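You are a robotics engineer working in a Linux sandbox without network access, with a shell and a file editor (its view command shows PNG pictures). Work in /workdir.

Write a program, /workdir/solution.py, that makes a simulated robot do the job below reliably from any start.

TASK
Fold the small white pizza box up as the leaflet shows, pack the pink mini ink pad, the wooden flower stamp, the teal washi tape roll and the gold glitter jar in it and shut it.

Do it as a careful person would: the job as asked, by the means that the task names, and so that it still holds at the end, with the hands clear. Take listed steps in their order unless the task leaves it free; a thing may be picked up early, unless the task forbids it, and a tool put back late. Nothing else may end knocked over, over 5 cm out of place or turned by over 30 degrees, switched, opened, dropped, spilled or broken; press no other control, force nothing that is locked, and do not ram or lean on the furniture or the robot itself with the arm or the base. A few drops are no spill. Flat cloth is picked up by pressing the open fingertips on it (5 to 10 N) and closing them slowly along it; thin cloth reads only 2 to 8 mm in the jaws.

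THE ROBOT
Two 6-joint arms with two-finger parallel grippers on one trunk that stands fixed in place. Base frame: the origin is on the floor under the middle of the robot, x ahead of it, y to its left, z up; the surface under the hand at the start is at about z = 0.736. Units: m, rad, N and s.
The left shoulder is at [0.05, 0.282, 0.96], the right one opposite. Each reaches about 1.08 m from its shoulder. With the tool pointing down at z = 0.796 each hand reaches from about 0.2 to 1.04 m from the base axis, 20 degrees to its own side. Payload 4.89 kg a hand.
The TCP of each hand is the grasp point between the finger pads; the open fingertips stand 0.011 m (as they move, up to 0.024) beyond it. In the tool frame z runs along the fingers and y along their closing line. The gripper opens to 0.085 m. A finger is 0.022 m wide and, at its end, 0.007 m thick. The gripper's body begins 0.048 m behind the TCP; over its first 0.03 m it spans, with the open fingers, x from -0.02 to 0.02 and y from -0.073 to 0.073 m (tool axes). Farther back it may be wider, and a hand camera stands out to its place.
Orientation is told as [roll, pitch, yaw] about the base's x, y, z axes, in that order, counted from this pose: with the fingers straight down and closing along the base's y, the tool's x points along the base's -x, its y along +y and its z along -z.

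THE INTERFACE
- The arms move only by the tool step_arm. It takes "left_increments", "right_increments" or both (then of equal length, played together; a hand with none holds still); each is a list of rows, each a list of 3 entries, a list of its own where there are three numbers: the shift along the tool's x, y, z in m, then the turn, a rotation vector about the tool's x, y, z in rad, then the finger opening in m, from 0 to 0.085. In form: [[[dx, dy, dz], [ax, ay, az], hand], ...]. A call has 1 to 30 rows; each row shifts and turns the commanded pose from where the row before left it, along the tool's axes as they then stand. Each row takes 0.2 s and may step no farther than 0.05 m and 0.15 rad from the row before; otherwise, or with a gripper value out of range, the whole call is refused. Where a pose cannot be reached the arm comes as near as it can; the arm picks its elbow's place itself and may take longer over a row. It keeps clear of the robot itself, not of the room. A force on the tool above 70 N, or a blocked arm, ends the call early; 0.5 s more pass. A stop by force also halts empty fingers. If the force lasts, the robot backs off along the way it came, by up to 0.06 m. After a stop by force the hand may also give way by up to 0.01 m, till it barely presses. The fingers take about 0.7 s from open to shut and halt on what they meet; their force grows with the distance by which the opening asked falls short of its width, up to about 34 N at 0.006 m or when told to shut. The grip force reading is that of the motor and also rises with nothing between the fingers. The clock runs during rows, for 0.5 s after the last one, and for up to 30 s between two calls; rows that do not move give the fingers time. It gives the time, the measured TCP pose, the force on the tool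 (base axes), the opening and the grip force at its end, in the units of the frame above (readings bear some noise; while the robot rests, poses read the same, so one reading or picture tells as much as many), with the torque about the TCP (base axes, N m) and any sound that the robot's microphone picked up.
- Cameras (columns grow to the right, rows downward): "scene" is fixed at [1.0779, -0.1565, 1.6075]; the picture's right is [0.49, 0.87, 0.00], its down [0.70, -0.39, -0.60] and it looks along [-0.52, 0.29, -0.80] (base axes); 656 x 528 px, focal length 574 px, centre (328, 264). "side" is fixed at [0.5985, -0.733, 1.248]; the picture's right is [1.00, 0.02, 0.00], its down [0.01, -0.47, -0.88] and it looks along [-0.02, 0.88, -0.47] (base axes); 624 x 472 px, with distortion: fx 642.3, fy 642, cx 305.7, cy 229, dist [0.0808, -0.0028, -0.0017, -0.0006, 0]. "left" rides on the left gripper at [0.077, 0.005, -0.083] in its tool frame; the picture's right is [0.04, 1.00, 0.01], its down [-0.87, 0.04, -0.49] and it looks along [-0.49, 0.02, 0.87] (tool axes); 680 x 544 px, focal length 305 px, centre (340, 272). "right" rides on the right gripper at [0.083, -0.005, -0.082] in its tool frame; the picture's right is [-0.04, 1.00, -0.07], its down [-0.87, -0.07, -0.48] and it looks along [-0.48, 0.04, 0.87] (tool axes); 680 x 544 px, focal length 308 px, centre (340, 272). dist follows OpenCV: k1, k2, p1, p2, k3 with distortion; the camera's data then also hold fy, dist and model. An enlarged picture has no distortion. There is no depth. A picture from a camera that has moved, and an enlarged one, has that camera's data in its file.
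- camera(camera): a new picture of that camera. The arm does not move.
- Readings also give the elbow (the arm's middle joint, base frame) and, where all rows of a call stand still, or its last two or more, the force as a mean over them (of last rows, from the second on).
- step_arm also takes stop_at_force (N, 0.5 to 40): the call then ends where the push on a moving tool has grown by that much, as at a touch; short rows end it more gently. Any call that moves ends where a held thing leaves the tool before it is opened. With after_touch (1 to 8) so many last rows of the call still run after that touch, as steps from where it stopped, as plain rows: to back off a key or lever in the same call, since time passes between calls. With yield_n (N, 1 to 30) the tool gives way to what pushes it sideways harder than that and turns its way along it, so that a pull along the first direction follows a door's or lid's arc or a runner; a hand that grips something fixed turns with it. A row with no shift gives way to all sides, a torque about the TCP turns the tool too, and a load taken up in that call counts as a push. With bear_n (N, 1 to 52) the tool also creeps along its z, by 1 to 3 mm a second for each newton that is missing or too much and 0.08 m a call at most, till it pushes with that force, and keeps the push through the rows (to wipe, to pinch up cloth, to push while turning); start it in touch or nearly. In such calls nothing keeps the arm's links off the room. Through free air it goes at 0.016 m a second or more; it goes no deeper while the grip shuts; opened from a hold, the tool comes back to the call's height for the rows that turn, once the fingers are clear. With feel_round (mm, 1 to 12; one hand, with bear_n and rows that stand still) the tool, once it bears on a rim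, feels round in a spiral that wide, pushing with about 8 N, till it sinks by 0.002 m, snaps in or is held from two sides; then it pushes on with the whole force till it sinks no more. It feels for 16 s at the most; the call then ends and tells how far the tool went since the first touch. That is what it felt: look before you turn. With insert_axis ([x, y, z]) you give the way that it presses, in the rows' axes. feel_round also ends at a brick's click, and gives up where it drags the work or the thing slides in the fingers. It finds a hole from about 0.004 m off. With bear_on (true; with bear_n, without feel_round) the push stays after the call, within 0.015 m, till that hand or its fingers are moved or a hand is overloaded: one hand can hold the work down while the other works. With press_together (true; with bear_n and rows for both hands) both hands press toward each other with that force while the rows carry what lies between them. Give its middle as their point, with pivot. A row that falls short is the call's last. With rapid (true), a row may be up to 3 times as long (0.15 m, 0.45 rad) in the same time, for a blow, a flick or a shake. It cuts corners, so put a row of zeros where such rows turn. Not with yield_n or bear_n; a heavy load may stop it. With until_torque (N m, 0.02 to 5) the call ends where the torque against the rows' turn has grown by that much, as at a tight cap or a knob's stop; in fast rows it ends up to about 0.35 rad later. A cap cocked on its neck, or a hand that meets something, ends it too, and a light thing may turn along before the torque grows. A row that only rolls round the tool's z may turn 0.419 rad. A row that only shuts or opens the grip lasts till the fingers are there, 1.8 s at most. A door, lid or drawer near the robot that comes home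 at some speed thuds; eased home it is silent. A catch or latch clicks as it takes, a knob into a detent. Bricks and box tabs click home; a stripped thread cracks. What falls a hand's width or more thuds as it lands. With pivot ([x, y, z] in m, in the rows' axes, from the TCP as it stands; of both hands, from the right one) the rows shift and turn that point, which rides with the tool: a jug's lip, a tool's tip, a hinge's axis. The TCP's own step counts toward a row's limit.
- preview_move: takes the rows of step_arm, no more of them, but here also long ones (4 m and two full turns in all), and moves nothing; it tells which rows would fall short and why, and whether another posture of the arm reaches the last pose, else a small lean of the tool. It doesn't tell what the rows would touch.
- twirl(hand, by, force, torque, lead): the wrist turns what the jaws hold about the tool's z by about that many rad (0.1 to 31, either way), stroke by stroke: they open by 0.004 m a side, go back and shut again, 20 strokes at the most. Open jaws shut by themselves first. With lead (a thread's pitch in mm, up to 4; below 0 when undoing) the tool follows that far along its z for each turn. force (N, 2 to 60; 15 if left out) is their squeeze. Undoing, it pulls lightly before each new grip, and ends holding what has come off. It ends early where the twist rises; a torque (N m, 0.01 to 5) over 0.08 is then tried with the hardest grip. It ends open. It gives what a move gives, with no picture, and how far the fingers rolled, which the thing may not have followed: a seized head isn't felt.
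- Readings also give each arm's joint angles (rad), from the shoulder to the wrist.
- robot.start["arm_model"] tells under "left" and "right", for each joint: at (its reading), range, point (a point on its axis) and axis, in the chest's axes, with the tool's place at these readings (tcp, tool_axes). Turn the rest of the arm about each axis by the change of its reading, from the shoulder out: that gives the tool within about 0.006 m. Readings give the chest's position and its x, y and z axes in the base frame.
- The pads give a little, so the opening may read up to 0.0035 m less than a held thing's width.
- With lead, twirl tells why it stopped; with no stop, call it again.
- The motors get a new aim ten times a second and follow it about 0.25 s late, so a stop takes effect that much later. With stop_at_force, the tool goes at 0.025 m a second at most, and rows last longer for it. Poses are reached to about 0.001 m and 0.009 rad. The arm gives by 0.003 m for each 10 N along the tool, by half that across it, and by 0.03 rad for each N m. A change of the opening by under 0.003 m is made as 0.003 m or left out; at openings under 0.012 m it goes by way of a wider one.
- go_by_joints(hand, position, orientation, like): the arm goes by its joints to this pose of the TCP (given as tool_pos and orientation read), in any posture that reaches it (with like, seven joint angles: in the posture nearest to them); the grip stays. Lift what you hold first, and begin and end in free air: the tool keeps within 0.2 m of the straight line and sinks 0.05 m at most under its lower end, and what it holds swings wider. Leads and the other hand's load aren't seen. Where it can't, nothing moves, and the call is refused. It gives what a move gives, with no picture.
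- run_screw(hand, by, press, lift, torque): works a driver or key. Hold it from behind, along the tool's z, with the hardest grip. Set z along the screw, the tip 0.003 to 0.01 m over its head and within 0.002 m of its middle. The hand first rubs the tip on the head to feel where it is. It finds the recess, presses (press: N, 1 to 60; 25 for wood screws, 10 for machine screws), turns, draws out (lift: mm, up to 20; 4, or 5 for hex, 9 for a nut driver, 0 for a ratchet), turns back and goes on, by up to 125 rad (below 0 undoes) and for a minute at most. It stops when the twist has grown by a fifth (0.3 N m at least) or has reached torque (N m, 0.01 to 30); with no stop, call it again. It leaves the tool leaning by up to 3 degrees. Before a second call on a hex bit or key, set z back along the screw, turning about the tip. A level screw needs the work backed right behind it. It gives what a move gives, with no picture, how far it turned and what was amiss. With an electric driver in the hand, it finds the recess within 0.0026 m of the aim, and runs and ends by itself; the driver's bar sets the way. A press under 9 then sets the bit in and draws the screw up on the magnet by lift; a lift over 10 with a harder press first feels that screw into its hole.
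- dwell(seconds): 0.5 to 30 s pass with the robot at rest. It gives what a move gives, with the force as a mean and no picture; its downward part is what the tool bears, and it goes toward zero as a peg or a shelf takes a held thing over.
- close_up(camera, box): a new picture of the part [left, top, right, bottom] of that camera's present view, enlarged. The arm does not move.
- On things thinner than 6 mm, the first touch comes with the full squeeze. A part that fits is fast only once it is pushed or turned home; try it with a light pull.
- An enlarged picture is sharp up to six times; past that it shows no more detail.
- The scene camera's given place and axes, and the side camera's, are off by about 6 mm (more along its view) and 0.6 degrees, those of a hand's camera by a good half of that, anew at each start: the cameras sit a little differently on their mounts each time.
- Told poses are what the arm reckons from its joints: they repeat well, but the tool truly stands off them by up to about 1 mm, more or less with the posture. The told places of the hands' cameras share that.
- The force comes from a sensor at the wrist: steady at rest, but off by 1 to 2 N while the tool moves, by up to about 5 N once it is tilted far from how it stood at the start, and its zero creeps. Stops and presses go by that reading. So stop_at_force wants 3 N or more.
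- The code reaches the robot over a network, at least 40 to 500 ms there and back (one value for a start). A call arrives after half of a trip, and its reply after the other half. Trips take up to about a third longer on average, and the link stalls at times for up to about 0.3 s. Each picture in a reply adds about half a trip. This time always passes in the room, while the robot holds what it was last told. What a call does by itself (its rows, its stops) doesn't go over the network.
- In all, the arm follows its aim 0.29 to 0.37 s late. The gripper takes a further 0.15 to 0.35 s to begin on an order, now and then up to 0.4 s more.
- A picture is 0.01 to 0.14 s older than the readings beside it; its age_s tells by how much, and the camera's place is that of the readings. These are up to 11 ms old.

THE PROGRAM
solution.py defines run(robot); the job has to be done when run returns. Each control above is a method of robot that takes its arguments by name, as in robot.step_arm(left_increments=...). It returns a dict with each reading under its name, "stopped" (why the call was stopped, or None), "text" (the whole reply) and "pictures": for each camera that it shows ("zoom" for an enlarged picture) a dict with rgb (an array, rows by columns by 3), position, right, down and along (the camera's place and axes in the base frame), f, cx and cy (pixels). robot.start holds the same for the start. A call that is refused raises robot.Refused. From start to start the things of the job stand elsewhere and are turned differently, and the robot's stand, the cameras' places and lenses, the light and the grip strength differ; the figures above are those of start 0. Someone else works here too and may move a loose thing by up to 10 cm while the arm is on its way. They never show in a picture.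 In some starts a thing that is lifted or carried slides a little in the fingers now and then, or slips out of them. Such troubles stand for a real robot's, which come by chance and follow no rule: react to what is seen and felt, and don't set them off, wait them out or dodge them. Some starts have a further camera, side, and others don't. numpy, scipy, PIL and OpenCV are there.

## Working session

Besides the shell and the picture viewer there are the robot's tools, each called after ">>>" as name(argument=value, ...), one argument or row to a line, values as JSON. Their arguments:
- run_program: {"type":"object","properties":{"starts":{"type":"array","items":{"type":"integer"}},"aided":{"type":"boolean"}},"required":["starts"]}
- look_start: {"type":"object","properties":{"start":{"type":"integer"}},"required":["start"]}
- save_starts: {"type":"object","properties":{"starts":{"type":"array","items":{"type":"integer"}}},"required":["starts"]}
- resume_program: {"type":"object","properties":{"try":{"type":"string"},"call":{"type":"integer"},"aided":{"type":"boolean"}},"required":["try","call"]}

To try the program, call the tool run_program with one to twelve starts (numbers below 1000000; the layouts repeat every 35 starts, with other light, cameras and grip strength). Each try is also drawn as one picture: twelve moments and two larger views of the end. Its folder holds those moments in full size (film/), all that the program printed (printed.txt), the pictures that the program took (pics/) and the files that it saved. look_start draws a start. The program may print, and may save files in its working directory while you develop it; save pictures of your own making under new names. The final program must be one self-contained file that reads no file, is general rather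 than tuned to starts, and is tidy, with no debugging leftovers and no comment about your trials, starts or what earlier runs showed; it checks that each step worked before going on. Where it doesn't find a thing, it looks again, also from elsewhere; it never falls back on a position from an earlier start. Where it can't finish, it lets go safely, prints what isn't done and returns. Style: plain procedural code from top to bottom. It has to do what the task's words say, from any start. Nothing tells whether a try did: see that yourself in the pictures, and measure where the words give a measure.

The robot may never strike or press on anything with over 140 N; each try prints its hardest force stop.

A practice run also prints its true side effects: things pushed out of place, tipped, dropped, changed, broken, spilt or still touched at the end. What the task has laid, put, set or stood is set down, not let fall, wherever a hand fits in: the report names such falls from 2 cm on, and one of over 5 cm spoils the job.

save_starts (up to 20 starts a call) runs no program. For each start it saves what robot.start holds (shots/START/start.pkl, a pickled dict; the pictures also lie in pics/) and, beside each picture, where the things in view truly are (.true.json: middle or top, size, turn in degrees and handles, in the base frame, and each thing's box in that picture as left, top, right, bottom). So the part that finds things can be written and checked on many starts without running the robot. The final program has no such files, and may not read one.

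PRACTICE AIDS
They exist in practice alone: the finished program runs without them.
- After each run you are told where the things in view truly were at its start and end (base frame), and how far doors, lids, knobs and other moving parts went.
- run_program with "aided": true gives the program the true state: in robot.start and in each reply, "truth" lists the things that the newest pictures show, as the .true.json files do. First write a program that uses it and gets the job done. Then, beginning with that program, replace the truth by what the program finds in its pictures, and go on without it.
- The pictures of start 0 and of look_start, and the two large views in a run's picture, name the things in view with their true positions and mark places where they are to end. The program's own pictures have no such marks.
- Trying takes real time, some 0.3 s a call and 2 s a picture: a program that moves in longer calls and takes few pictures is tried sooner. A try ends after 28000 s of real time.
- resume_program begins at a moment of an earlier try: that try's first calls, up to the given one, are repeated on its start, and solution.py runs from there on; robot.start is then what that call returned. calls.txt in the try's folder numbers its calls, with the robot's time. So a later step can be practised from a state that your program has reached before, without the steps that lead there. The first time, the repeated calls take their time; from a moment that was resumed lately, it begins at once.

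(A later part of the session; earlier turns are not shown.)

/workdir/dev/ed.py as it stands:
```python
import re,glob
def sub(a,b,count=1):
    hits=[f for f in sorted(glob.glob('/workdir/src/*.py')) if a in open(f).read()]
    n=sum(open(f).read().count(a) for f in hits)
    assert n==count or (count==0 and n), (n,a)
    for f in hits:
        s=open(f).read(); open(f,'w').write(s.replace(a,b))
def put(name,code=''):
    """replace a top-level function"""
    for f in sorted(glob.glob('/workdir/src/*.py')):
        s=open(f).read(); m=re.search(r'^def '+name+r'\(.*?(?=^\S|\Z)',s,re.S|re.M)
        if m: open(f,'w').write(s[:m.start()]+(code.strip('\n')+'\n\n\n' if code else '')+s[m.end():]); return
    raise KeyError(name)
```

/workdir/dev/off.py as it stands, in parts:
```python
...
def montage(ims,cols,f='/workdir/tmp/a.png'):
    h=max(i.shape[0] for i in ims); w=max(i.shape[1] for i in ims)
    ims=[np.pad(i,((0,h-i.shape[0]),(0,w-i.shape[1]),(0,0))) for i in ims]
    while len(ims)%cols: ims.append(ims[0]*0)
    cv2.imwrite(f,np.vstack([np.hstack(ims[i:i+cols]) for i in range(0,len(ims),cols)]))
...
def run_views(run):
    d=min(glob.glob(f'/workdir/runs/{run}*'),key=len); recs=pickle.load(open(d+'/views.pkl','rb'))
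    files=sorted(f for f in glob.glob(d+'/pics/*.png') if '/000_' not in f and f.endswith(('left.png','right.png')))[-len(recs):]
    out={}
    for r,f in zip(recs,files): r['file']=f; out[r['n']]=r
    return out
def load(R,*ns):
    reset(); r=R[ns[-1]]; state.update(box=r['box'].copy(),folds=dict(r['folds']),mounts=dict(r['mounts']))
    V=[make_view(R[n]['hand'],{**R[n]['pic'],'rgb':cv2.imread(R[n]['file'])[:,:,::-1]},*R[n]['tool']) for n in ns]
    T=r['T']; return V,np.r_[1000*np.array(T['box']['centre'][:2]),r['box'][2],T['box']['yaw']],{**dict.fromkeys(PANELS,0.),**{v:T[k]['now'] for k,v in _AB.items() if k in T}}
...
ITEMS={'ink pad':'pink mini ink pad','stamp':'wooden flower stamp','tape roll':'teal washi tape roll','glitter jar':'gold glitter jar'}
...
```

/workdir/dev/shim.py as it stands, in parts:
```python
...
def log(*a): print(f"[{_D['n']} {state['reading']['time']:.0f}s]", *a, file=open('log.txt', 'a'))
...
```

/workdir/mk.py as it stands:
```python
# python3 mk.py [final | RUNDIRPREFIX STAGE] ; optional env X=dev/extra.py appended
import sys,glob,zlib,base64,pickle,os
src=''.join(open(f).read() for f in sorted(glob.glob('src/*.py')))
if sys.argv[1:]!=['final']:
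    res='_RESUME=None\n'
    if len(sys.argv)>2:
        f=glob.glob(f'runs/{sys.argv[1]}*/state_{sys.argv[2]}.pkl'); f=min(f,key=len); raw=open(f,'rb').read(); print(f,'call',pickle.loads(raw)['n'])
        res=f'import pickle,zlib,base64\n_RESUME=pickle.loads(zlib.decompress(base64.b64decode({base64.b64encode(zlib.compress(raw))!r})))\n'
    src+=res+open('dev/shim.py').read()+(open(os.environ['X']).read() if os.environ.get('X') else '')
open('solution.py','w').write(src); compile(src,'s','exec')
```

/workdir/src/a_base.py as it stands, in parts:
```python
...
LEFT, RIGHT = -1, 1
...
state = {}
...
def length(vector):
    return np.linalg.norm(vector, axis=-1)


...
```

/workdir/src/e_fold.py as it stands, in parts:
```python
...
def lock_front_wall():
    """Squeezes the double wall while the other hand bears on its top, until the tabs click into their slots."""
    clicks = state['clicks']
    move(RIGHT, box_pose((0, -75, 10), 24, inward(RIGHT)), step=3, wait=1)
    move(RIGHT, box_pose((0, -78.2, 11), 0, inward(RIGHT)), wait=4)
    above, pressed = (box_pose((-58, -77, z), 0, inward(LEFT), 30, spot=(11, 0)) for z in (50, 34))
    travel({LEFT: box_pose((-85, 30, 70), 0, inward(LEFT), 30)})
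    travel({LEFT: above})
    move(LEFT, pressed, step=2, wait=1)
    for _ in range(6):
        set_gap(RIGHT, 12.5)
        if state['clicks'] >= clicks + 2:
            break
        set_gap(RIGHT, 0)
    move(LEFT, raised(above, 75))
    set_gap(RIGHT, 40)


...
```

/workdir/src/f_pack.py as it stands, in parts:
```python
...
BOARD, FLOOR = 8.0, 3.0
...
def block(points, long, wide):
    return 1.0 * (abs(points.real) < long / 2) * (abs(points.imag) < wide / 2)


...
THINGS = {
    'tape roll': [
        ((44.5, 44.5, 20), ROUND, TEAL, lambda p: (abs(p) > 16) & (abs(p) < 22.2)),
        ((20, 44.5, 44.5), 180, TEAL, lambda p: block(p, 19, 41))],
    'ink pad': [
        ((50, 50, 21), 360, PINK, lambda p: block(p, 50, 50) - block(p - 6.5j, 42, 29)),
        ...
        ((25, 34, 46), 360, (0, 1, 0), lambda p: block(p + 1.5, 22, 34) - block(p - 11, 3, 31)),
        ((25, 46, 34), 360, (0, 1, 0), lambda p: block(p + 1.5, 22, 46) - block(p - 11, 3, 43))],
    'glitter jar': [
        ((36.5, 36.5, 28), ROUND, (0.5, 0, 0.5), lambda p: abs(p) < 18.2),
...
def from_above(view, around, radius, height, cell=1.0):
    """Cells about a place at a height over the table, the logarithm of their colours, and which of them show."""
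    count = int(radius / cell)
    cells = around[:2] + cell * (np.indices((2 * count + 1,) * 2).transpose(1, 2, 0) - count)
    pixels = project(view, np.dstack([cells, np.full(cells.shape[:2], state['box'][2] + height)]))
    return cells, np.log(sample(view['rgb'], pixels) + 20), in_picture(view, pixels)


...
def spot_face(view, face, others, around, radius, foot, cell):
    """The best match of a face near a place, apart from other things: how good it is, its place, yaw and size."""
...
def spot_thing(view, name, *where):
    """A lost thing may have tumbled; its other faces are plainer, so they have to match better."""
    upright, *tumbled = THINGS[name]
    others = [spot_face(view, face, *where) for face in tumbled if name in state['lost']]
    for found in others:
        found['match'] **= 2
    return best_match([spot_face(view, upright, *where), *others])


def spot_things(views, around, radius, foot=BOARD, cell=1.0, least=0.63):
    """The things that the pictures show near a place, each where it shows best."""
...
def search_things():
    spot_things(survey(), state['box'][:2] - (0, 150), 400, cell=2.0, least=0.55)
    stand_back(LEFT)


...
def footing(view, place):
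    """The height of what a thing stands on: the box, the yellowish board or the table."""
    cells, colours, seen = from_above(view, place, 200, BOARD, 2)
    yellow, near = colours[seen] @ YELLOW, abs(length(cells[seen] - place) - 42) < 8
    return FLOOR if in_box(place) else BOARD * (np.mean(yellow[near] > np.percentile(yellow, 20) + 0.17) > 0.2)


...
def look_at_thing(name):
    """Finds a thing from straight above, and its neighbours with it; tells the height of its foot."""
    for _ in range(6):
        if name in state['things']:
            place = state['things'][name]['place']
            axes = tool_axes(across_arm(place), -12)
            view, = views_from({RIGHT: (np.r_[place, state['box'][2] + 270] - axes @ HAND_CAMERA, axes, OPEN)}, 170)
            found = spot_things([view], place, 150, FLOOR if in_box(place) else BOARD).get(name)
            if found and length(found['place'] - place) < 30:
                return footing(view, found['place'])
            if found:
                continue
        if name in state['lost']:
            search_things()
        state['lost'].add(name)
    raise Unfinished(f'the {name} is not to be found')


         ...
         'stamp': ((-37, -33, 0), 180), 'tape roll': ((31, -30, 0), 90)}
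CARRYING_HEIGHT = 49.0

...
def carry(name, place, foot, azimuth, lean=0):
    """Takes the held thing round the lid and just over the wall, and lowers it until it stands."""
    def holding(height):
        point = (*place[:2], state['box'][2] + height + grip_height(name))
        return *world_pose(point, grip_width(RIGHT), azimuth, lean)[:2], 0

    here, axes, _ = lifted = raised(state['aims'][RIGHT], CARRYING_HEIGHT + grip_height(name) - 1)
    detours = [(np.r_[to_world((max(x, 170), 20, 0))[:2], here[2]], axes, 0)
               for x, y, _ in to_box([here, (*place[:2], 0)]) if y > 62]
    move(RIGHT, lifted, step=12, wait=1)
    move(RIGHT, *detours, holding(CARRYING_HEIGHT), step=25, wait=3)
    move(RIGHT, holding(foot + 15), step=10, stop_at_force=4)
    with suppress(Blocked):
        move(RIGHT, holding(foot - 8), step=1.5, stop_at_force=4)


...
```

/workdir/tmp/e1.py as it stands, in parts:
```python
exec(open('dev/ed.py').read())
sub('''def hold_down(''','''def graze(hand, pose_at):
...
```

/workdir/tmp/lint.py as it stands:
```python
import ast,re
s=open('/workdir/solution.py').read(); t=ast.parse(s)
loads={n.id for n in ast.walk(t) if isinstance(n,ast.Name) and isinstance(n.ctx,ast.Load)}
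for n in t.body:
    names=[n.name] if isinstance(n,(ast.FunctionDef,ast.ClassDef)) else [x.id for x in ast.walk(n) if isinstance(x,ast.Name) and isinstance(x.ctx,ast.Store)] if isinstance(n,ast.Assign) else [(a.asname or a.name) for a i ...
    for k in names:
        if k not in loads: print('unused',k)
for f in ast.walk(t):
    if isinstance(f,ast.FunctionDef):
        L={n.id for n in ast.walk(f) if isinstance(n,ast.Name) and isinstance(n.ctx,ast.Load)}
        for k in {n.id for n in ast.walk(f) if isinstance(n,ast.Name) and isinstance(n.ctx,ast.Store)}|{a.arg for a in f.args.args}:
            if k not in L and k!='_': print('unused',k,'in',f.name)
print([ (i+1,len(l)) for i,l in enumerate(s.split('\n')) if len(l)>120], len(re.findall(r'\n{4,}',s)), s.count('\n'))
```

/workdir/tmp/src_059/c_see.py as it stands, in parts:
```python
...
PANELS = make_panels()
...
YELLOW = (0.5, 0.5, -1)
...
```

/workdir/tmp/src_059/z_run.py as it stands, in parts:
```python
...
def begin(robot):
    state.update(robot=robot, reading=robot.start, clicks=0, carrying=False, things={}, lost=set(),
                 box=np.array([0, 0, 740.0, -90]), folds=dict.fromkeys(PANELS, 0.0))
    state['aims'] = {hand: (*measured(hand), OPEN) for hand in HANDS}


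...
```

>>> run_program(
  starts=[36,90,93,99],
  aided=true,
)

```text
start 36: the program ran to its end; ended at 472 s after 227 calls; force stops 0; side effects: none; picture: runs/065_start36/film.png
truly, at the start (base frame, m): small white pizza box middle [0.42, 0.078, 0.749], turned -52.0 degrees; pink mini ink pad middle [0.506, -0.184, 0.767], turned -54.0 degrees; small white pizza box inside top [0.421, 0.079, 0.75], turned -52.0 degrees; wooden flower stamp middle [0.432, -0.222, 0.769], turned 120.0 degrees; teal washi tape roll middle [0.47, -0.123, 0.766], turned 154.0 degrees; gold glitter jar middle [0.396, -0.144, 0.77], turned 13.0 degrees; small white pizza box lid middle [0.575, 0.2, 0.749], turned to 0.0 degrees (shut 90.0, open 0.0); small white pizza box lid flap middle [0.646, 0.257, 0.749], turned to 0.0 degrees (shut 90.0, open 0.0); small white pizza box right lid wing middle [0.63, 0.134, 0.749], turned to 0.0 degrees (shut 90.0, open 0.0); small white pizza box left lid wing middle [0.523, 0.27, 0.749], turned to 0.0 degrees (shut 90.0, open 0.0); small white pizza box back wall middle [0.499, 0.141, 0.749], turned to -0.0 degrees (shut 90.0, open 0.0); small white pizza box right back ear middle [0.558, 0.065, 0.749], turned to 0.0 degrees (shut 90.0, open 0.0); small white pizza box left back ear middle [0.439, 0.216, 0.749], turned to 0.0 degrees (shut 90.0, open 0.0); small goods board middle [0.444, -0.177, 0.752], turned -152.0 degrees; pizza box leaflet middle [0.845, 0.107, 0.88], turned -87.0 degrees; flowered tea towel middle [0.61, -0.492, 0.769], its own corners [[0.587, -0.344, 0.748], [0.662, -0.468, 0.75], [0.556, -0.575, 0.749], [0.629, -0.49, 0.811]], 22% lying open
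truly, at the end (base frame, m): 
truly, parts that move: small white pizza box lid turns from 90 (shut) to 0 (open) degrees: 0 at the start, 0 to 0 on the way, 0 at the end; small white pizza box lid flap turns from 90 (shut) to 0 (open) degrees: 0 at the start, 0 to 0 on the way, 0 at the end; small white pizza box right lid wing turns from 90 (shut) to 0 (open) degrees: 0 at the start, 0 to 0 on the way, 0 at the end; small white pizza box left lid wing turns from 90 (shut) to 0 (open) degrees: 0 at the start, 0 to 0 on the way, 0 at the end; small white pizza box back wall turns from 90 (shut) to 0 (open) degrees: -0 at the start, -0 to -0 on the way, -0 at the end; small white pizza box right back ear turns from 90 (shut) to 0 (open) degrees: 0 at the start, 0 to 0 on the way, 0 at the end; small white pizza box left back ear turns from 90 (shut) to 0 (open) degrees: 0 at the start, 0 to 0 on the way, 0 at the end; small white pizza box left side turns from 90 (shut) to 0 (open) degrees: 0 at the start, 0 to 0 on the way, 0 at the end

start 90: the program ran to its end; ended at 554 s after 230 calls; force stops 0; side effects: wooden flower stamp was let fall 4 cm into its place; teal washi tape roll was let fall 3 cm into its place; picture: runs/065_start90/film.png
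truly, at the start (base frame, m): small white pizza box middle [0.438, 0.025, 0.75], turned -24.0 degrees; pink mini ink pad middle [0.455, -0.19, 0.767], turned -132.0 degrees; small white pizza box inside top [0.439, 0.027, 0.752], turned -24.0 degrees; wooden flower stamp middle [0.503, -0.289, 0.768], turned -41.0 degrees; teal washi tape roll middle [0.381, -0.281, 0.766], turned 10.0 degrees; gold glitter jar middle [0.427, -0.345, 0.77], turned -56.0 degrees; flowered tea towel middle [0.592, -0.595, 0.77], its own corners [[0.585, -0.445, 0.75], [0.646, -0.577, 0.751], [0.529, -0.672, 0.75], [0.611, -0.595, 0.813]], 22% lying open; small white pizza box right side middle [0.526, -0.015, 0.75], turned to 0.0 degrees (shut 90.0, open 0.0); small white pizza box right back ear middle [0.567, 0.077, 0.75], turned to 0.0 degrees (shut 90.0, open 0.0); small white pizza box back wall middle [0.48, 0.117, 0.75], turned to -0.0 degrees (shut 90.0, open 0.0); small white pizza box right front ear middle [0.484, -0.108, 0.75], turned to -0.0 degrees (shut 90.0, open 0.0); small white pizza box right lid wing middle [0.6, 0.171, 0.75], turned to 0.0 degrees (shut 90.0, open 0.0); small goods board middle [0.455, -0.273, 0.753], turned -51.0 degrees; small white pizza box front wall middle [0.397, -0.067, 0.75], turned to -0.0 degrees (shut 90.0, open 0.0); small white pizza box lid middle [0.52, 0.205, 0.75], turned to 0.0 degrees (shut 90.0, open 0.0); small white pizza box wall top middle [0.387, -0.088, 0.75], turned to 0.0 degrees (shut 90.0, open 0.0)
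truly, at the end (base frame, m): small white pizza box middle [0.438, 0.025, 0.751], turned -24.0 degrees; pink mini ink pad middle [0.568, -0.372, 0.76], turned 86.0 degrees; small white pizza box inside top [0.439, 0.027, 0.752], turned -24.0 degrees; wooden flower stamp middle [0.631, -0.229, 0.761], turned 123.0 degrees; teal washi tape roll middle [0.628, -0.189, 0.77], turned 169.0 degrees; gold glitter jar middle [0.483, -0.464, 0.762], turned 4.0 degrees; small white pizza box left side middle [0.351, 0.065, 0.751], turned to 0.0 degrees (shut 90.0, open 0.0); small white pizza box left front ear middle [0.309, -0.029, 0.751], turned to 0.0 degrees (shut 90.0, open 0.0); small white pizza box left back ear middle [0.392, 0.156, 0.751], turned to 0.0 degrees (shut 90.0, open 0.0); small white pizza box front wall middle [0.397, -0.067, 0.751], turned to 0.0 degrees (shut 90.0, open 0.0); small white pizza box wall top middle [0.387, -0.088, 0.751], turned to -0.0 degrees (shut 90.0, open 0.0); small white pizza box back wall middle [0.48, 0.117, 0.751], turned to 0.0 degrees (shut 90.0, open 0.0); small white pizza box inner wall middle [0.378, -0.109, 0.751], turned to -0.0 degrees (shut 90.0, open 0.0); small white pizza box left lid wing middle [0.442, 0.243, 0.751], turned to 0.0 degrees (shut 90.0, open 0.0); pizza box leaflet middle [0.915, -0.011, 0.882], turned -93.0 degrees; small white pizza box lid middle [0.519, 0.205, 0.751], turned to -0.0 degrees (shut 90.0, open 0.0)
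truly, parts that move: small white pizza box right side turns from 90 (shut) to 0 (open) degrees: 0 at the start, 0 to 0 on the way, 0 at the end; small white pizza box right back ear turns from 90 (shut) to 0 (open) degrees: 0 at the start, 0 to 0 on the way, 0 at the end; small white pizza box back wall turns from 90 (shut) to 0 (open) degrees: -0 at the start, -0 to -0 on the way, 0 at the end; small white pizza box right front ear turns from 90 (shut) to 0 (open) degrees: -0 at the start, -0 to -0 on the way, 0 at the end; small white pizza box right lid wing turns from 90 (shut) to 0 (open) degrees: 0 at the start, 0 to 0 on the way, 0 at the end; small white pizza box front wall turns from 90 (shut) to 0 (open) degrees: -0 at the start, -0 to -0 on the way, 0 at the end; small white pizza box lid turns from 90 (shut) to 0 (open) degrees: 0 at the start, 0 to 0 on the way, -0 at the end; small white pizza box wall top turns from 90 (shut) to 0 (open) degrees: 0 at the start, 0 to 0 on the way, -0 at the end

start 93: the program ran to its end; ended at 504 s after 226 calls; force stops 0; side effects: none; picture: runs/065_start93/film.png
truly, at the start (base frame, m): small white pizza box middle [0.422, 0.167, 0.734], turned -101.0 degrees; pink mini ink pad middle [0.378, -0.154, 0.75], turned -89.0 degrees; small white pizza box inside top [0.424, 0.167, 0.736], turned -101.0 degrees; wooden flower stamp middle [0.375, -0.07, 0.753], turned -75.0 degrees; teal washi tape roll middle [0.459, -0.143, 0.75], turned -177.0 degrees; gold glitter jar middle [0.431, -0.066, 0.753], turned 64.0 degrees; small white pizza box left back ear middle [0.54, 0.241, 0.734], turned to 0.0 degrees (shut 90.0, open 0.0); small goods board middle [0.404, -0.105, 0.737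], turned 96.0 degrees; small white pizza box left lid wing middle [0.635, 0.213, 0.734], turned to 0.0 degrees (shut 90.0, open 0.0); small white pizza box left side middle [0.441, 0.261, 0.734], turned to 0.0 degrees (shut 90.0, open 0.0); small white pizza box back wall middle [0.522, 0.147, 0.734], turned to -0.0 degrees (shut 90.0, open 0.0); small white pizza box right lid wing middle [0.601, 0.043, 0.734], turned to 0.0 degrees (shut 90.0, open 0.0); small white pizza box right back ear middle [0.502, 0.053, 0.734], turned to 0.0 degrees (shut 90.0, open 0.0); small white pizza box lid middle [0.616, 0.128, 0.734], turned to 0.0 degrees (shut 90.0, open 0.0); small white pizza box left front ear middle [0.341, 0.281, 0.734], turned to -0.0 degrees (shut 90.0, open 0.0); small white pizza box lid flap middle [0.706, 0.11, 0.734], turned to 0.0 degrees (shut 90.0, open 0.0)
truly, at the end (base frame, m): small white pizza box middle [0.422, 0.167, 0.734], turned -101.0 degrees; pink mini ink pad middle [0.565, -0.186, 0.743], turned 85.0 degrees; small white pizza box inside top [0.424, 0.167, 0.736], turned -101.0 degrees; wooden flower stamp middle [0.575, -0.307, 0.746], turned 85.0 degrees; teal washi tape roll middle [0.477, -0.234, 0.742], turned 148.0 degrees; gold glitter jar middle [0.458, -0.384, 0.746], turned -128.0 degrees; small white pizza box left side middle [0.441, 0.261, 0.734], turned to 0.0 degrees (shut 90.0, open 0.0); small white pizza box left front ear middle [0.341, 0.281, 0.734], turned to 0.0 degrees (shut 90.0, open 0.0); small white pizza box left back ear middle [0.54, 0.241, 0.734], turned to 0.0 degrees (shut 90.0, open 0.0); small white pizza box front wall middle [0.323, 0.187, 0.734], turned to 0.0 degrees (shut 90.0, open 0.0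); small white pizza box wall top middle [0.301, 0.191, 0.734], turned to -0.0 degrees (shut 90.0, open 0.0); small white pizza box back wall middle [0.522, 0.147, 0.734], turned to 0.0 degrees (shut 90.0, open 0.0); small white pizza box inner wall middle [0.279, 0.196, 0.734], turned to -0.0 degrees (shut 90.0, open 0.0); small white pizza box left lid wing middle [0.635, 0.213, 0.734], turned to 0.0 degrees (shut 90.0, open 0.0); small white pizza box lid middle [0.616, 0.128, 0.734], turned to -0.0 degrees (shut 90.0, open 0.0); small white pizza box right side middle [0.403, 0.073, 0.734], turned to 0.0 degrees (shut 90.0, open 0.0)
truly, parts that move: small white pizza box left back ear turns from 90 (shut) to 0 (open) degrees: 0 at the start, 0 to 0 on the way, 0 at the end; small white pizza box left lid wing turns from 90 (shut) to 0 (open) degrees: 0 at the start, 0 to 0 on the way, 0 at the end; small white pizza box left side turns from 90 (shut) to 0 (open) degrees: 0 at the start, 0 to 0 on the way, 0 at the end; small white pizza box back wall turns from 90 (shut) to 0 (open) degrees: -0 at the start, -0 to -0 on the way, 0 at the end; small white pizza box right lid wing turns from 90 (shut) to 0 (open) degrees: 0 at the start, 0 to 0 on the way, 0 at the end; small white pizza box right back ear turns from 90 (shut) to 0 (open) degrees: 0 at the start, 0 to 0 on the way, 0 at the end; small white pizza box lid turns from 90 (shut) to 0 (open) degrees: 0 at the start, 0 to 0 on the way, -0 at the end; small white pizza box left front ear turns from 90 (shut) to 0 (open) degrees: -0 at the start, -0 to -0 on the way, 0 at the end

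start 99: the program ran to its end; ended at 491 s after 228 calls; force stops 0; side effects: none; picture: runs/065_start99/film.png
truly, at the start (base frame, m): small white pizza box middle [0.516, 0.069, 0.733], turned 4.0 degrees; pink mini ink pad middle [0.482, -0.273, 0.75], turned -49.0 degrees; small white pizza box inside top [0.516, 0.07, 0.735], turned 4.0 degrees; wooden flower stamp middle [0.416, -0.254, 0.752], turned 100.0 degrees; teal washi tape roll middle [0.526, -0.176, 0.751], turned 114.0 degrees; gold glitter jar middle [0.458, -0.176, 0.754], turned -73.0 degrees; small white pizza box right side middle [0.612, 0.076, 0.733], turned to 0.0 degrees (shut 90.0, open 0.0); small white pizza box back wall middle [0.508, 0.17, 0.733], turned to -0.0 degrees (shut 90.0, open 0.0); small white pizza box right back ear middle [0.604, 0.176, 0.733], turned to 0.0 degrees (shut 90.0, open 0.0); small white pizza box front wall middle [0.523, -0.032, 0.733], turned to -0.0 degrees (shut 90.0, open 0.0); small white pizza box left side middle [0.42, 0.061, 0.733], turned to 0.0 degrees (shut 90.0, open 0.0); small white pizza box right front ear middle [0.619, -0.026, 0.733], turned to -0.0 degrees (shut 90.0, open 0.0); small white pizza box left back ear middle [0.413, 0.162, 0.733], turned to 0.0 degrees (shut 90.0, open 0.0); small white pizza box wall top middle [0.525, -0.055, 0.733], turned to 0.0 degrees (shut 90.0, open 0.0); small goods board middle [0.472, -0.22, 0.736], turned 160.0 degrees; small white pizza box lid middle [0.501, 0.265, 0.733], turned to 0.0 degrees (shut 90.0, open 0.0)
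truly, at the end (base frame, m): 
truly, parts that move: small white pizza box right side turns from 90 (shut) to 0 (open) degrees: 0 at the start, 0 to 0 on the way, 0 at the end; small white pizza box back wall turns from 90 (shut) to 0 (open) degrees: -0 at the start, -0 to -0 on the way, -0 at the end; small white pizza box right back ear turns from 90 (shut) to 0 (open) degrees: 0 at the start, 0 to 0 on the way, 0 at the end; small white pizza box front wall turns from 90 (shut) to 0 (open) degrees: -0 at the start, -0 to -0 on the way, 0 at the end; small white pizza box left side turns from 90 (shut) to 0 (open) degrees: 0 at the start, 0 to 0 on the way, 0 at the end; small white pizza box right front ear turns from 90 (shut) to 0 (open) degrees: -0 at the start, -0 to -0 on the way, 0 at the end; small white pizza box left back ear turns from 90 (shut) to 0 (open) degrees: 0 at the start, 0 to 0 on the way, 0 at the end; small white pizza box wall top turns from 90 (shut) to 0 (open) degrees: 0 at the start, 0 to 0 on the way, -0 at the end
```

```bash
cd /workdir; cat > tmp/q12.py <<'E'
exec(open('dev/off.py').read())
cases=[]
for d in sorted(glob.glob('runs/065_*')+glob.glob('runs/054_*')):
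    R=run_views(d[5:])
    for l in open(d+'/log.txt'):
        m=re.match(r'\[(\d+) \d+s\] PIC ([a-z ]+) (\d+)',l)
        if m: cases.append((d[5:],R,int(m[1]),m[2]))
cases.append(('064_start111',run_views('064_start111'),374,'stamp'))
def info(c):
    t=c[1][c[2]]['T'][ITEMS[c[3]]]; z=1000*np.array(t['foot_top_z'])-c[1][c[2]]['box'][2]
    return 1000*np.array(t['centre'][:2]),t['tilt'],z
if __name__=='__main__':
  ims=[]
  for name in THINGS:
    for c in sorted([c for c in cases if c[3]==name],key=lambda c:info(c)[1]):
        p,tilt,z=info(c)
        if z[0]>4: continue
        V,_,_=load(c[1],c[2]); ms=[spot_face(V[0],f,[],p,20,BOARD,1.) for f in THINGS[name]]
        print(c[0][9:],name,tilt,z.round(),[round(m['match'],2) for m in ms],'foot',footing(V[0],p))
        ims.append(cv2.resize((np.exp(from_above(V[0],p,45,z[1])[1])-20)[:,:,::-1].clip(0,255).astype(np.uint8),None,fx=1.2,fy=1.2))
  montage(ims,12)
E
python3 tmp/q12.py
```

```text
36 tape roll 0 [ 0. 21.] [0.87, 0.4] foot 0.0
90 tape roll 0 [ 0. 20.] [0.84, 0.33] foot 0.0
93 tape roll 0 [ 1. 20.] [0.89, 0.38] foot 0.0
99 tape roll 0 [ 0. 21.] [0.85, 0.34] foot 0.0
76 tape roll 90 [ 3. 57.] [0.2, 0.89] foot 8.0
77 tape roll 90 [ 3. 58.] [0.21, 0.9] foot 8.0
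80 tape roll 90 [ 3. 60.] [0.19, 0.91] foot 8.0
36 tape roll 90 [-6. 52.] [0.19, 0.88] foot 0.0
90 tape roll 90 [-9. 50.] [0.22, 0.83] foot 0.0
90 tape roll 90 [-3. 45.] [0.22, 0.82] foot 0.0
99 tape roll 90 [-8. 49.] [0.23, 0.77] foot 0.0
36 tape roll 180 [ 0. 21.] [0.87, 0.4] foot 0.0
93 tape roll 180 [ 1. 20.] [0.89, 0.38] foot 0.0
93 tape roll 180 [ 1. 20.] [0.9, 0.38] foot 0.0
99 tape roll 180 [ 0. 21.] [0.87, 0.33] foot 0.0
36 ink pad 0 [ 0. 22.] [0.9, 0.86, 0.66] foot 0.0
90 ink pad 0 [ 0. 22.] [0.9, 0.87, 0.7] foot 0.0
93 ink pad 0 [ 1. 21.] [0.92, 0.88, 0.62] foot 0.0
99 ink pad 0 [ 0. 19.] [0.9, 0.87, 0.61] foot 0.0
99 ink pad 0 [ 0. 19.] [0.91, 0.86, 0.61] foot 0.0
99 ink pad 0 [ 0. 19.] [0.91, 0.87, 0.61] foot 0.0
36 ink pad 85 [-1. 52.] [0.32, 0.44, 0.91] foot 0.0
90 ink pad 85 [-1. 53.] [0.33, 0.44, 0.92] foot 0.0
93 ink pad 85 [-0. 48.] [0.31, 0.46, 0.93] foot 0.0
36 ink pad 133 [ 0. 52.] [0.61, 0.94, 0.63] foot 0.0
90 ink pad 180 [ 0. 22.] [0.58, 0.95, 0.66] foot 0.0
93 ink pad 180 [ 1. 21.] [0.43, 0.94, 0.5] foot 0.0
36 stamp 0 [ 0. 27.] [0.79, 0.6, 0.49, 0.45] foot 0.0
90 stamp 0 [ 0. 24.] [0.8, 0.71, 0.37, 0.31] foot 0.0
90 stamp 0 [ 0. 24.] [0.85, 0.71, 0.42, 0.43] foot 0.0
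90 stamp 0 [ 0. 24.] [0.85, 0.7, 0.52, 0.45] foot 0.0
99 stamp 0 [ 0. 24.] [0.78, 0.72, 0.24, 0.22] foot 0.0
36 stamp 90 [ 0. 50.] [0.31, 0.71, 0.59, 0.51] foot 0.0
93 stamp 90 [ 1. 48.] [0.33, 0.76, 0.86, 0.61] foot 0.0
99 stamp 90 [ 0. 44.] [0.3, 0.65, 0.53, 0.47] foot 0.0
111 stamp 90 [ 0. 34.] [0.28, 0.62, 0.62, 0.69] foot 0.0
99 stamp 138 [ 0. 48.] [0.17, 0.96, 0.3, 0.29] foot 0.0
36 stamp 180 [ 0. 27.] [0.25, 0.96, 0.26, 0.21] foot 0.0
93 stamp 180 [ 1. 26.] [0.31, 0.96, 0.28, 0.25] foot 0.0
36 glitter jar 0 [ 0. 28.] [0.89, 0.14, 0.15] foot 0.0
90 glitter jar 0 [ 0. 27.] [0.86, 0.1, 0.16] foot 0.0
93 glitter jar 0 [ 1. 27.] [0.9, 0.11, 0.16] foot 0.0
99 glitter jar 0 [ 0. 27.] [0.86, 0.1, 0.16] foot 0.0
99 glitter jar 0 [ 0. 27.] [0.86, 0.11, 0.16] foot 0.0
99 glitter jar 0 [ 0. 27.] [0.88, 0.11, 0.15] foot 0.0
76 glitter jar 87 [ 0. 51.] [0.39, 0.56, 0.92] foot 8.0
80 glitter jar 87 [ 1. 51.] [0.33, 0.56, 0.93] foot 8.0
36 glitter jar 87 [-8. 42.] [0.12, 0.68, 0.86] foot 0.0
90 glitter jar 87 [-4. 41.] [0.12, 0.62, 0.85] foot 0.0
93 glitter jar 87 [-3. 38.] [0.14, 0.62, 0.84] foot 0.0
36 glitter jar 180 [ 0. 28.] [0.08, 0.98, 0.58] foot 0.0
90 glitter jar 180 [ 0. 27.] [0.1, 0.98, 0.56] foot 0.0
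93 glitter jar 180 [ 1. 27.] [0.1, 0.98, 0.56] foot 0.0
```

View /workdir/tmp/a.png

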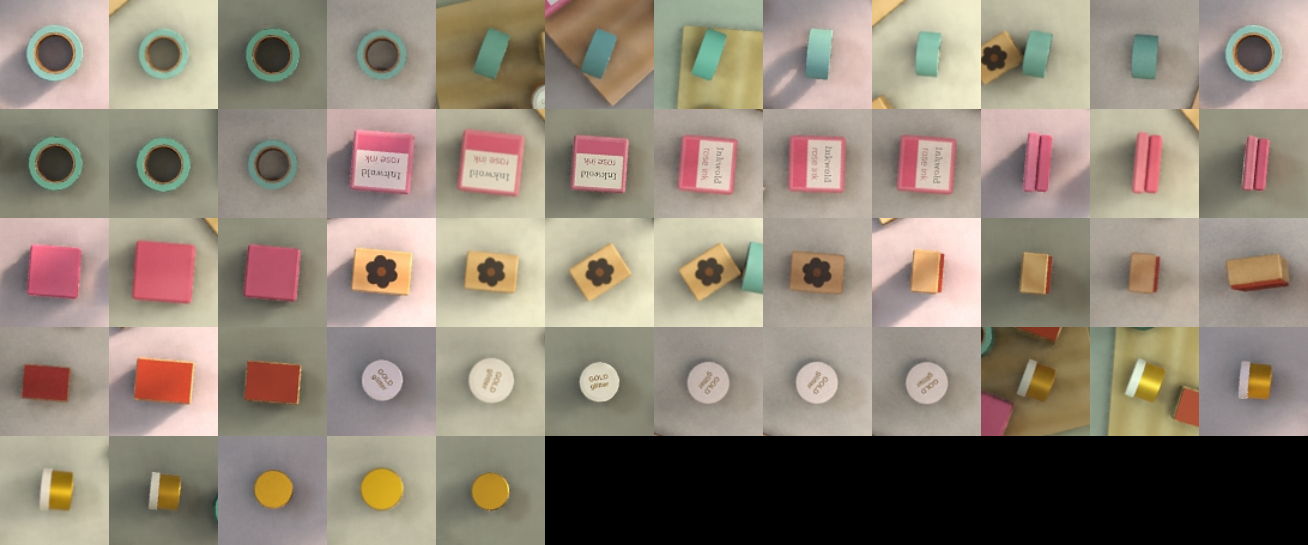

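```bash
cd /workdir && python3 - <<'E'
exec(open('dev/ed.py').read())
sub('''block(p + 1.5, 22, 46) - block(p - 11, 3, 43))],
''','''block(p + 1.5, 22, 46) - block(p - 11, 3, 43)),
        ((25, 34, 46), 180, YELLOW, lambda p: block(p, 25, 34)),
        ((25, 46, 34), 180, YELLOW, lambda p: block(p, 25, 46))],
''')
sub('block(p, 19, 41)','block(p, 19, 39)')
sub('''    """A lost thing may have tumbled; its other faces are plainer, so they have to match better."""
    upright, *tumbled = THINGS[name]
    others = [spot_face(view, face, *where) for face in tumbled if name in state['lost']]
    for found in others:
        found['match'] **= 2
''','''    """A thing that was missed may have tumbled; its other faces are plainer, so at first they have to match better."""
    upright, *tumbled = THINGS[name]
    others = [spot_face(view, face, *where) for face in tumbled if state['misses'][name]]
    for found in others:
        found['match'] **= np.interp(state['misses'][name], [2, 5], [2, 1.1])
''')
sub('''    for _ in range(6):
        if name in state['things']:
''','''    misses = state['misses']
    for _ in range(9):
        if name in state['things']:
''')
sub('''            if found and length(found['place'] - place) < 30:
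                return footing''','''            if found and length(found['place'] - place) < 30:
                misses[name] = min(misses[name], 1)
                return footing''')
sub('''        if name in state['lost']:
            search_things()
        state['lost'].add(name)
''','''        misses[name] += 1
        if misses[name] > 1:
            search_things()
''')
sub('''things={}, lost=set(),
                 box=np.array([0, 0, 740.0, -90]), folds=dict.fromkeys(PANELS, 0.0))''','''things={}, misses=dict.fromkeys(THINGS, 0),
                 box=np.array([0, 0, 740.0, -90]), folds=dict.fromkeys(PANELS, 0.0))''')
sub('CARRYING_HEIGHT = 49.0','CARRYING_HEIGHT = 60.0')
sub('round the lid and just over the wall','round the lid and over the wall')
E
python3 mk.py final; python3 tmp/lint.py
cat > tmp/q13.py <<'E'
__name__='x'; exec(open('tmp/q12.py').read())
import sys
k=0
for c in cases[int(sys.argv[1])::2]:
    p,tilt,z=info(c); name=c[3]
    if tilt==0 or 100<tilt<170: continue
    V,_,_=load(c[1],c[2]); state.update(things={},misses={n:1 for n in THINGS})
    f=spot_things(V,p,100).get(name); k+=1
    h=min(z[1]-z[0],50)
    near=(round(f['match'],2),round(length(f['place']-p)),f['size'].round()) if f else None
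    ns=[n for n in c[1] if n>c[2]]; ns=ns[[c[1][n]['hand'] for n in ns].index(LEFT):][:6]
    V,_,_=load(c[1],*ns); p2=1000*np.array(c[1][ns[-1]]['T'][ITEMS[name]]['centre'][:2])
    state.update(things={},misses={n:2*(n==name) for n in THINGS})
    g=spot_things(V, state['box'][:2] - (0, 150), 400, cell=2.0, least=0.55).get(name)
    far=(round(g['match'],2),round(length(g['place']-p2))) if g else None
    if not near or near[1]>5 or abs(near[2][2]-h)>14 or not far or far[1]>25 or (name=='stamp' and tilt==90): print(c[0],name,tilt,z.round(),'near',near,'far',far,flush=True)
print(k)
E
(OMP_NUM_THREADS=1 python3 tmp/q13.py 0 > tmp/o0 2>&1 &  OMP_NUM_THREADS=1 python3 tmp/q13.py 1 > tmp/o1 2>&1; wait); cat tmp/o0 tmp/o1
```

```text
unused run
unused score in box_candidates
[] 0 1499
Still running in the background as job /tmp/bash_jobs.1000/964456922e21 (pid 11548).
```

```bash
cd /workdir; cat tmp/o0 tmp/o1; ps aux | grep q13 | head -3 | cut -c1-100
```

```text
054_start62 stamp 90 [ 8. 52.] near (np.float64(0.77), 0, array([23., 31., 42.])) far (np.float64(0.91), 3)
054_start62 glitter jar 87 [ 5. 48.] near None far (np.float64(0.83), 5)
054_start76 stamp 90 [ 8. 54.] near (np.float64(0.78), 1, array([24., 32., 43.])) far (np.float64(0.89), 1)
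054_start76 glitter jar 87 [ 0. 51.] near (np.float64(0.84), 1, array([25., 32., 32.])) far (np.float64(0.88), 1)
054_start77 stamp 90 [ 9. 57.] near (np.float64(0.7), 1, array([26., 35., 47.])) far (np.float64(0.72), 39)
054_start80 stamp 90 [ 8. 53.] near (np.float64(0.76), 1, array([23., 31., 42.])) far (np.float64(0.86), 2)
054_start80 glitter jar 87 [ 1. 51.] near (np.float64(0.86), 2, array([26., 34., 34.])) far (np.float64(0.88), 1)
065_start36 stamp 90 [ 0. 50.] near (np.float64(0.78), 1, array([25., 34., 46.])) far (np.float64(0.89), 273)
054_start77 stamp 90 [ 9. 57.] near (np.float64(0.68), 1, array([25., 34., 46.])) far (np.float64(0.72), 39)
065_start36 glitter jar 87 [-8. 42.] near (np.float64(0.74), 9, array([25., 32., 32.])) far (np.float64(0.9), 11)
065_start90 glitter jar 87 [-4. 41.] near (np.float64(0.73), 9, array([25., 32., 32.])) far (np.float64(0.91), 8)
agent    11886  0.0  0.0   4320  2692 ?        S    11:49   0:00 grep q13
```

```bash
cd /workdir && kill -- -$(cat /tmp/bash_jobs.1000/964456922e21/pid); tail -n 3 tmp/o0 tmp/o1 | cut -c1-170; python3 mk.py; rm -rf tmp/src_066; cp -r src tmp/src_066; cat an.py
```

```text
==> tmp/o0 <==
054_start80 stamp 90 [ 8. 53.] near (np.float64(0.76), 1, array([23., 31., 42.])) far (np.float64(0.86), 2)
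054_start80 glitter jar 87 [ 1. 51.] near (np.float64(0.86), 2, array([26., 34., 34.])) far (np.float64(0.88), 1)
065_start36 stamp 90 [ 0. 50.] near (np.float64(0.78), 1, array([25., 34., 46.])) far (np.float64(0.89), 273)

==> tmp/o1 <==
065_start36 glitter jar 87 [-8. 42.] near (np.float64(0.74), 9, array([25., 32., 32.])) far (np.float64(0.9), 11)
065_start90 glitter jar 87 [-4. 41.] near (np.float64(0.73), 9, array([25., 32., 32.])) far (np.float64(0.91), 8)
065_start93 glitter jar 87 [-3. 38.] near (np.float64(0.71), 8, array([25., 32., 32.])) far (np.float64(0.8), 9)
import sys,glob,re
NORM={'find_blank':0,'turn_blank':1,'fold_panel':2,'fold_ears':1,'make_room_for':0,'fold_front':2,'fold_back_wall':1,'tip_back':1,'pack_things':5,'shut_box':0}
for d in sorted(glob.glob(f'runs/{sys.argv[1]}*')):
    L=open(d+'/log.txt').read().split('== stage ')[1:]; out=[]
    for s in L:
        k,name=s.split()[:2]; n=s.count('look d'); ev=[]
        if n!=NORM[name]: ev.append(f'looks{n}')
        for l in s.split('\n'):
            if '>>' in l and 'held thing' not in l and 'click' not in l: ev.append(l.split()[0]+' '+l.split('>>')[1][3:60])
            if 'held thing' in l and name=='pack_things': ev.append(l.split()[0]+'LOST')
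            m=re.search(r'look d \[(.*?)\] q(\S+)',l)
            if m:
                v=[float(x) for x in m.group(1).split()]
                if max(map(abs,v[:2]))>9 or abs(v[2])>3: ev.append(l.split()[0]+f' moved{[round(x) for x in v]}')
                if float(m.group(2))<.73: ev.append('q'+m.group(2))
        if name=='shut_box': ev.append('h'+','.join(re.findall(r'lid_height (\S+)',s)))
        if name=='find_blank' and s.count('search_box')>1: ev.append('again')
        if ev: out.append(f'{k}:{name[:9]} '+' '.join(ev))
    T=open(d+'/trace.txt').read(); F=[(sum(float(x)**2 for x in f.split())**.5,l.split()[0]) for l in T.split('\n') for f in re.findall(r'F\[(.*?)\]',l)]
    print(d[5:],f'Fmax{max(F)[0]:.0f}@{max(F)[1]}','; '.join(out))
```

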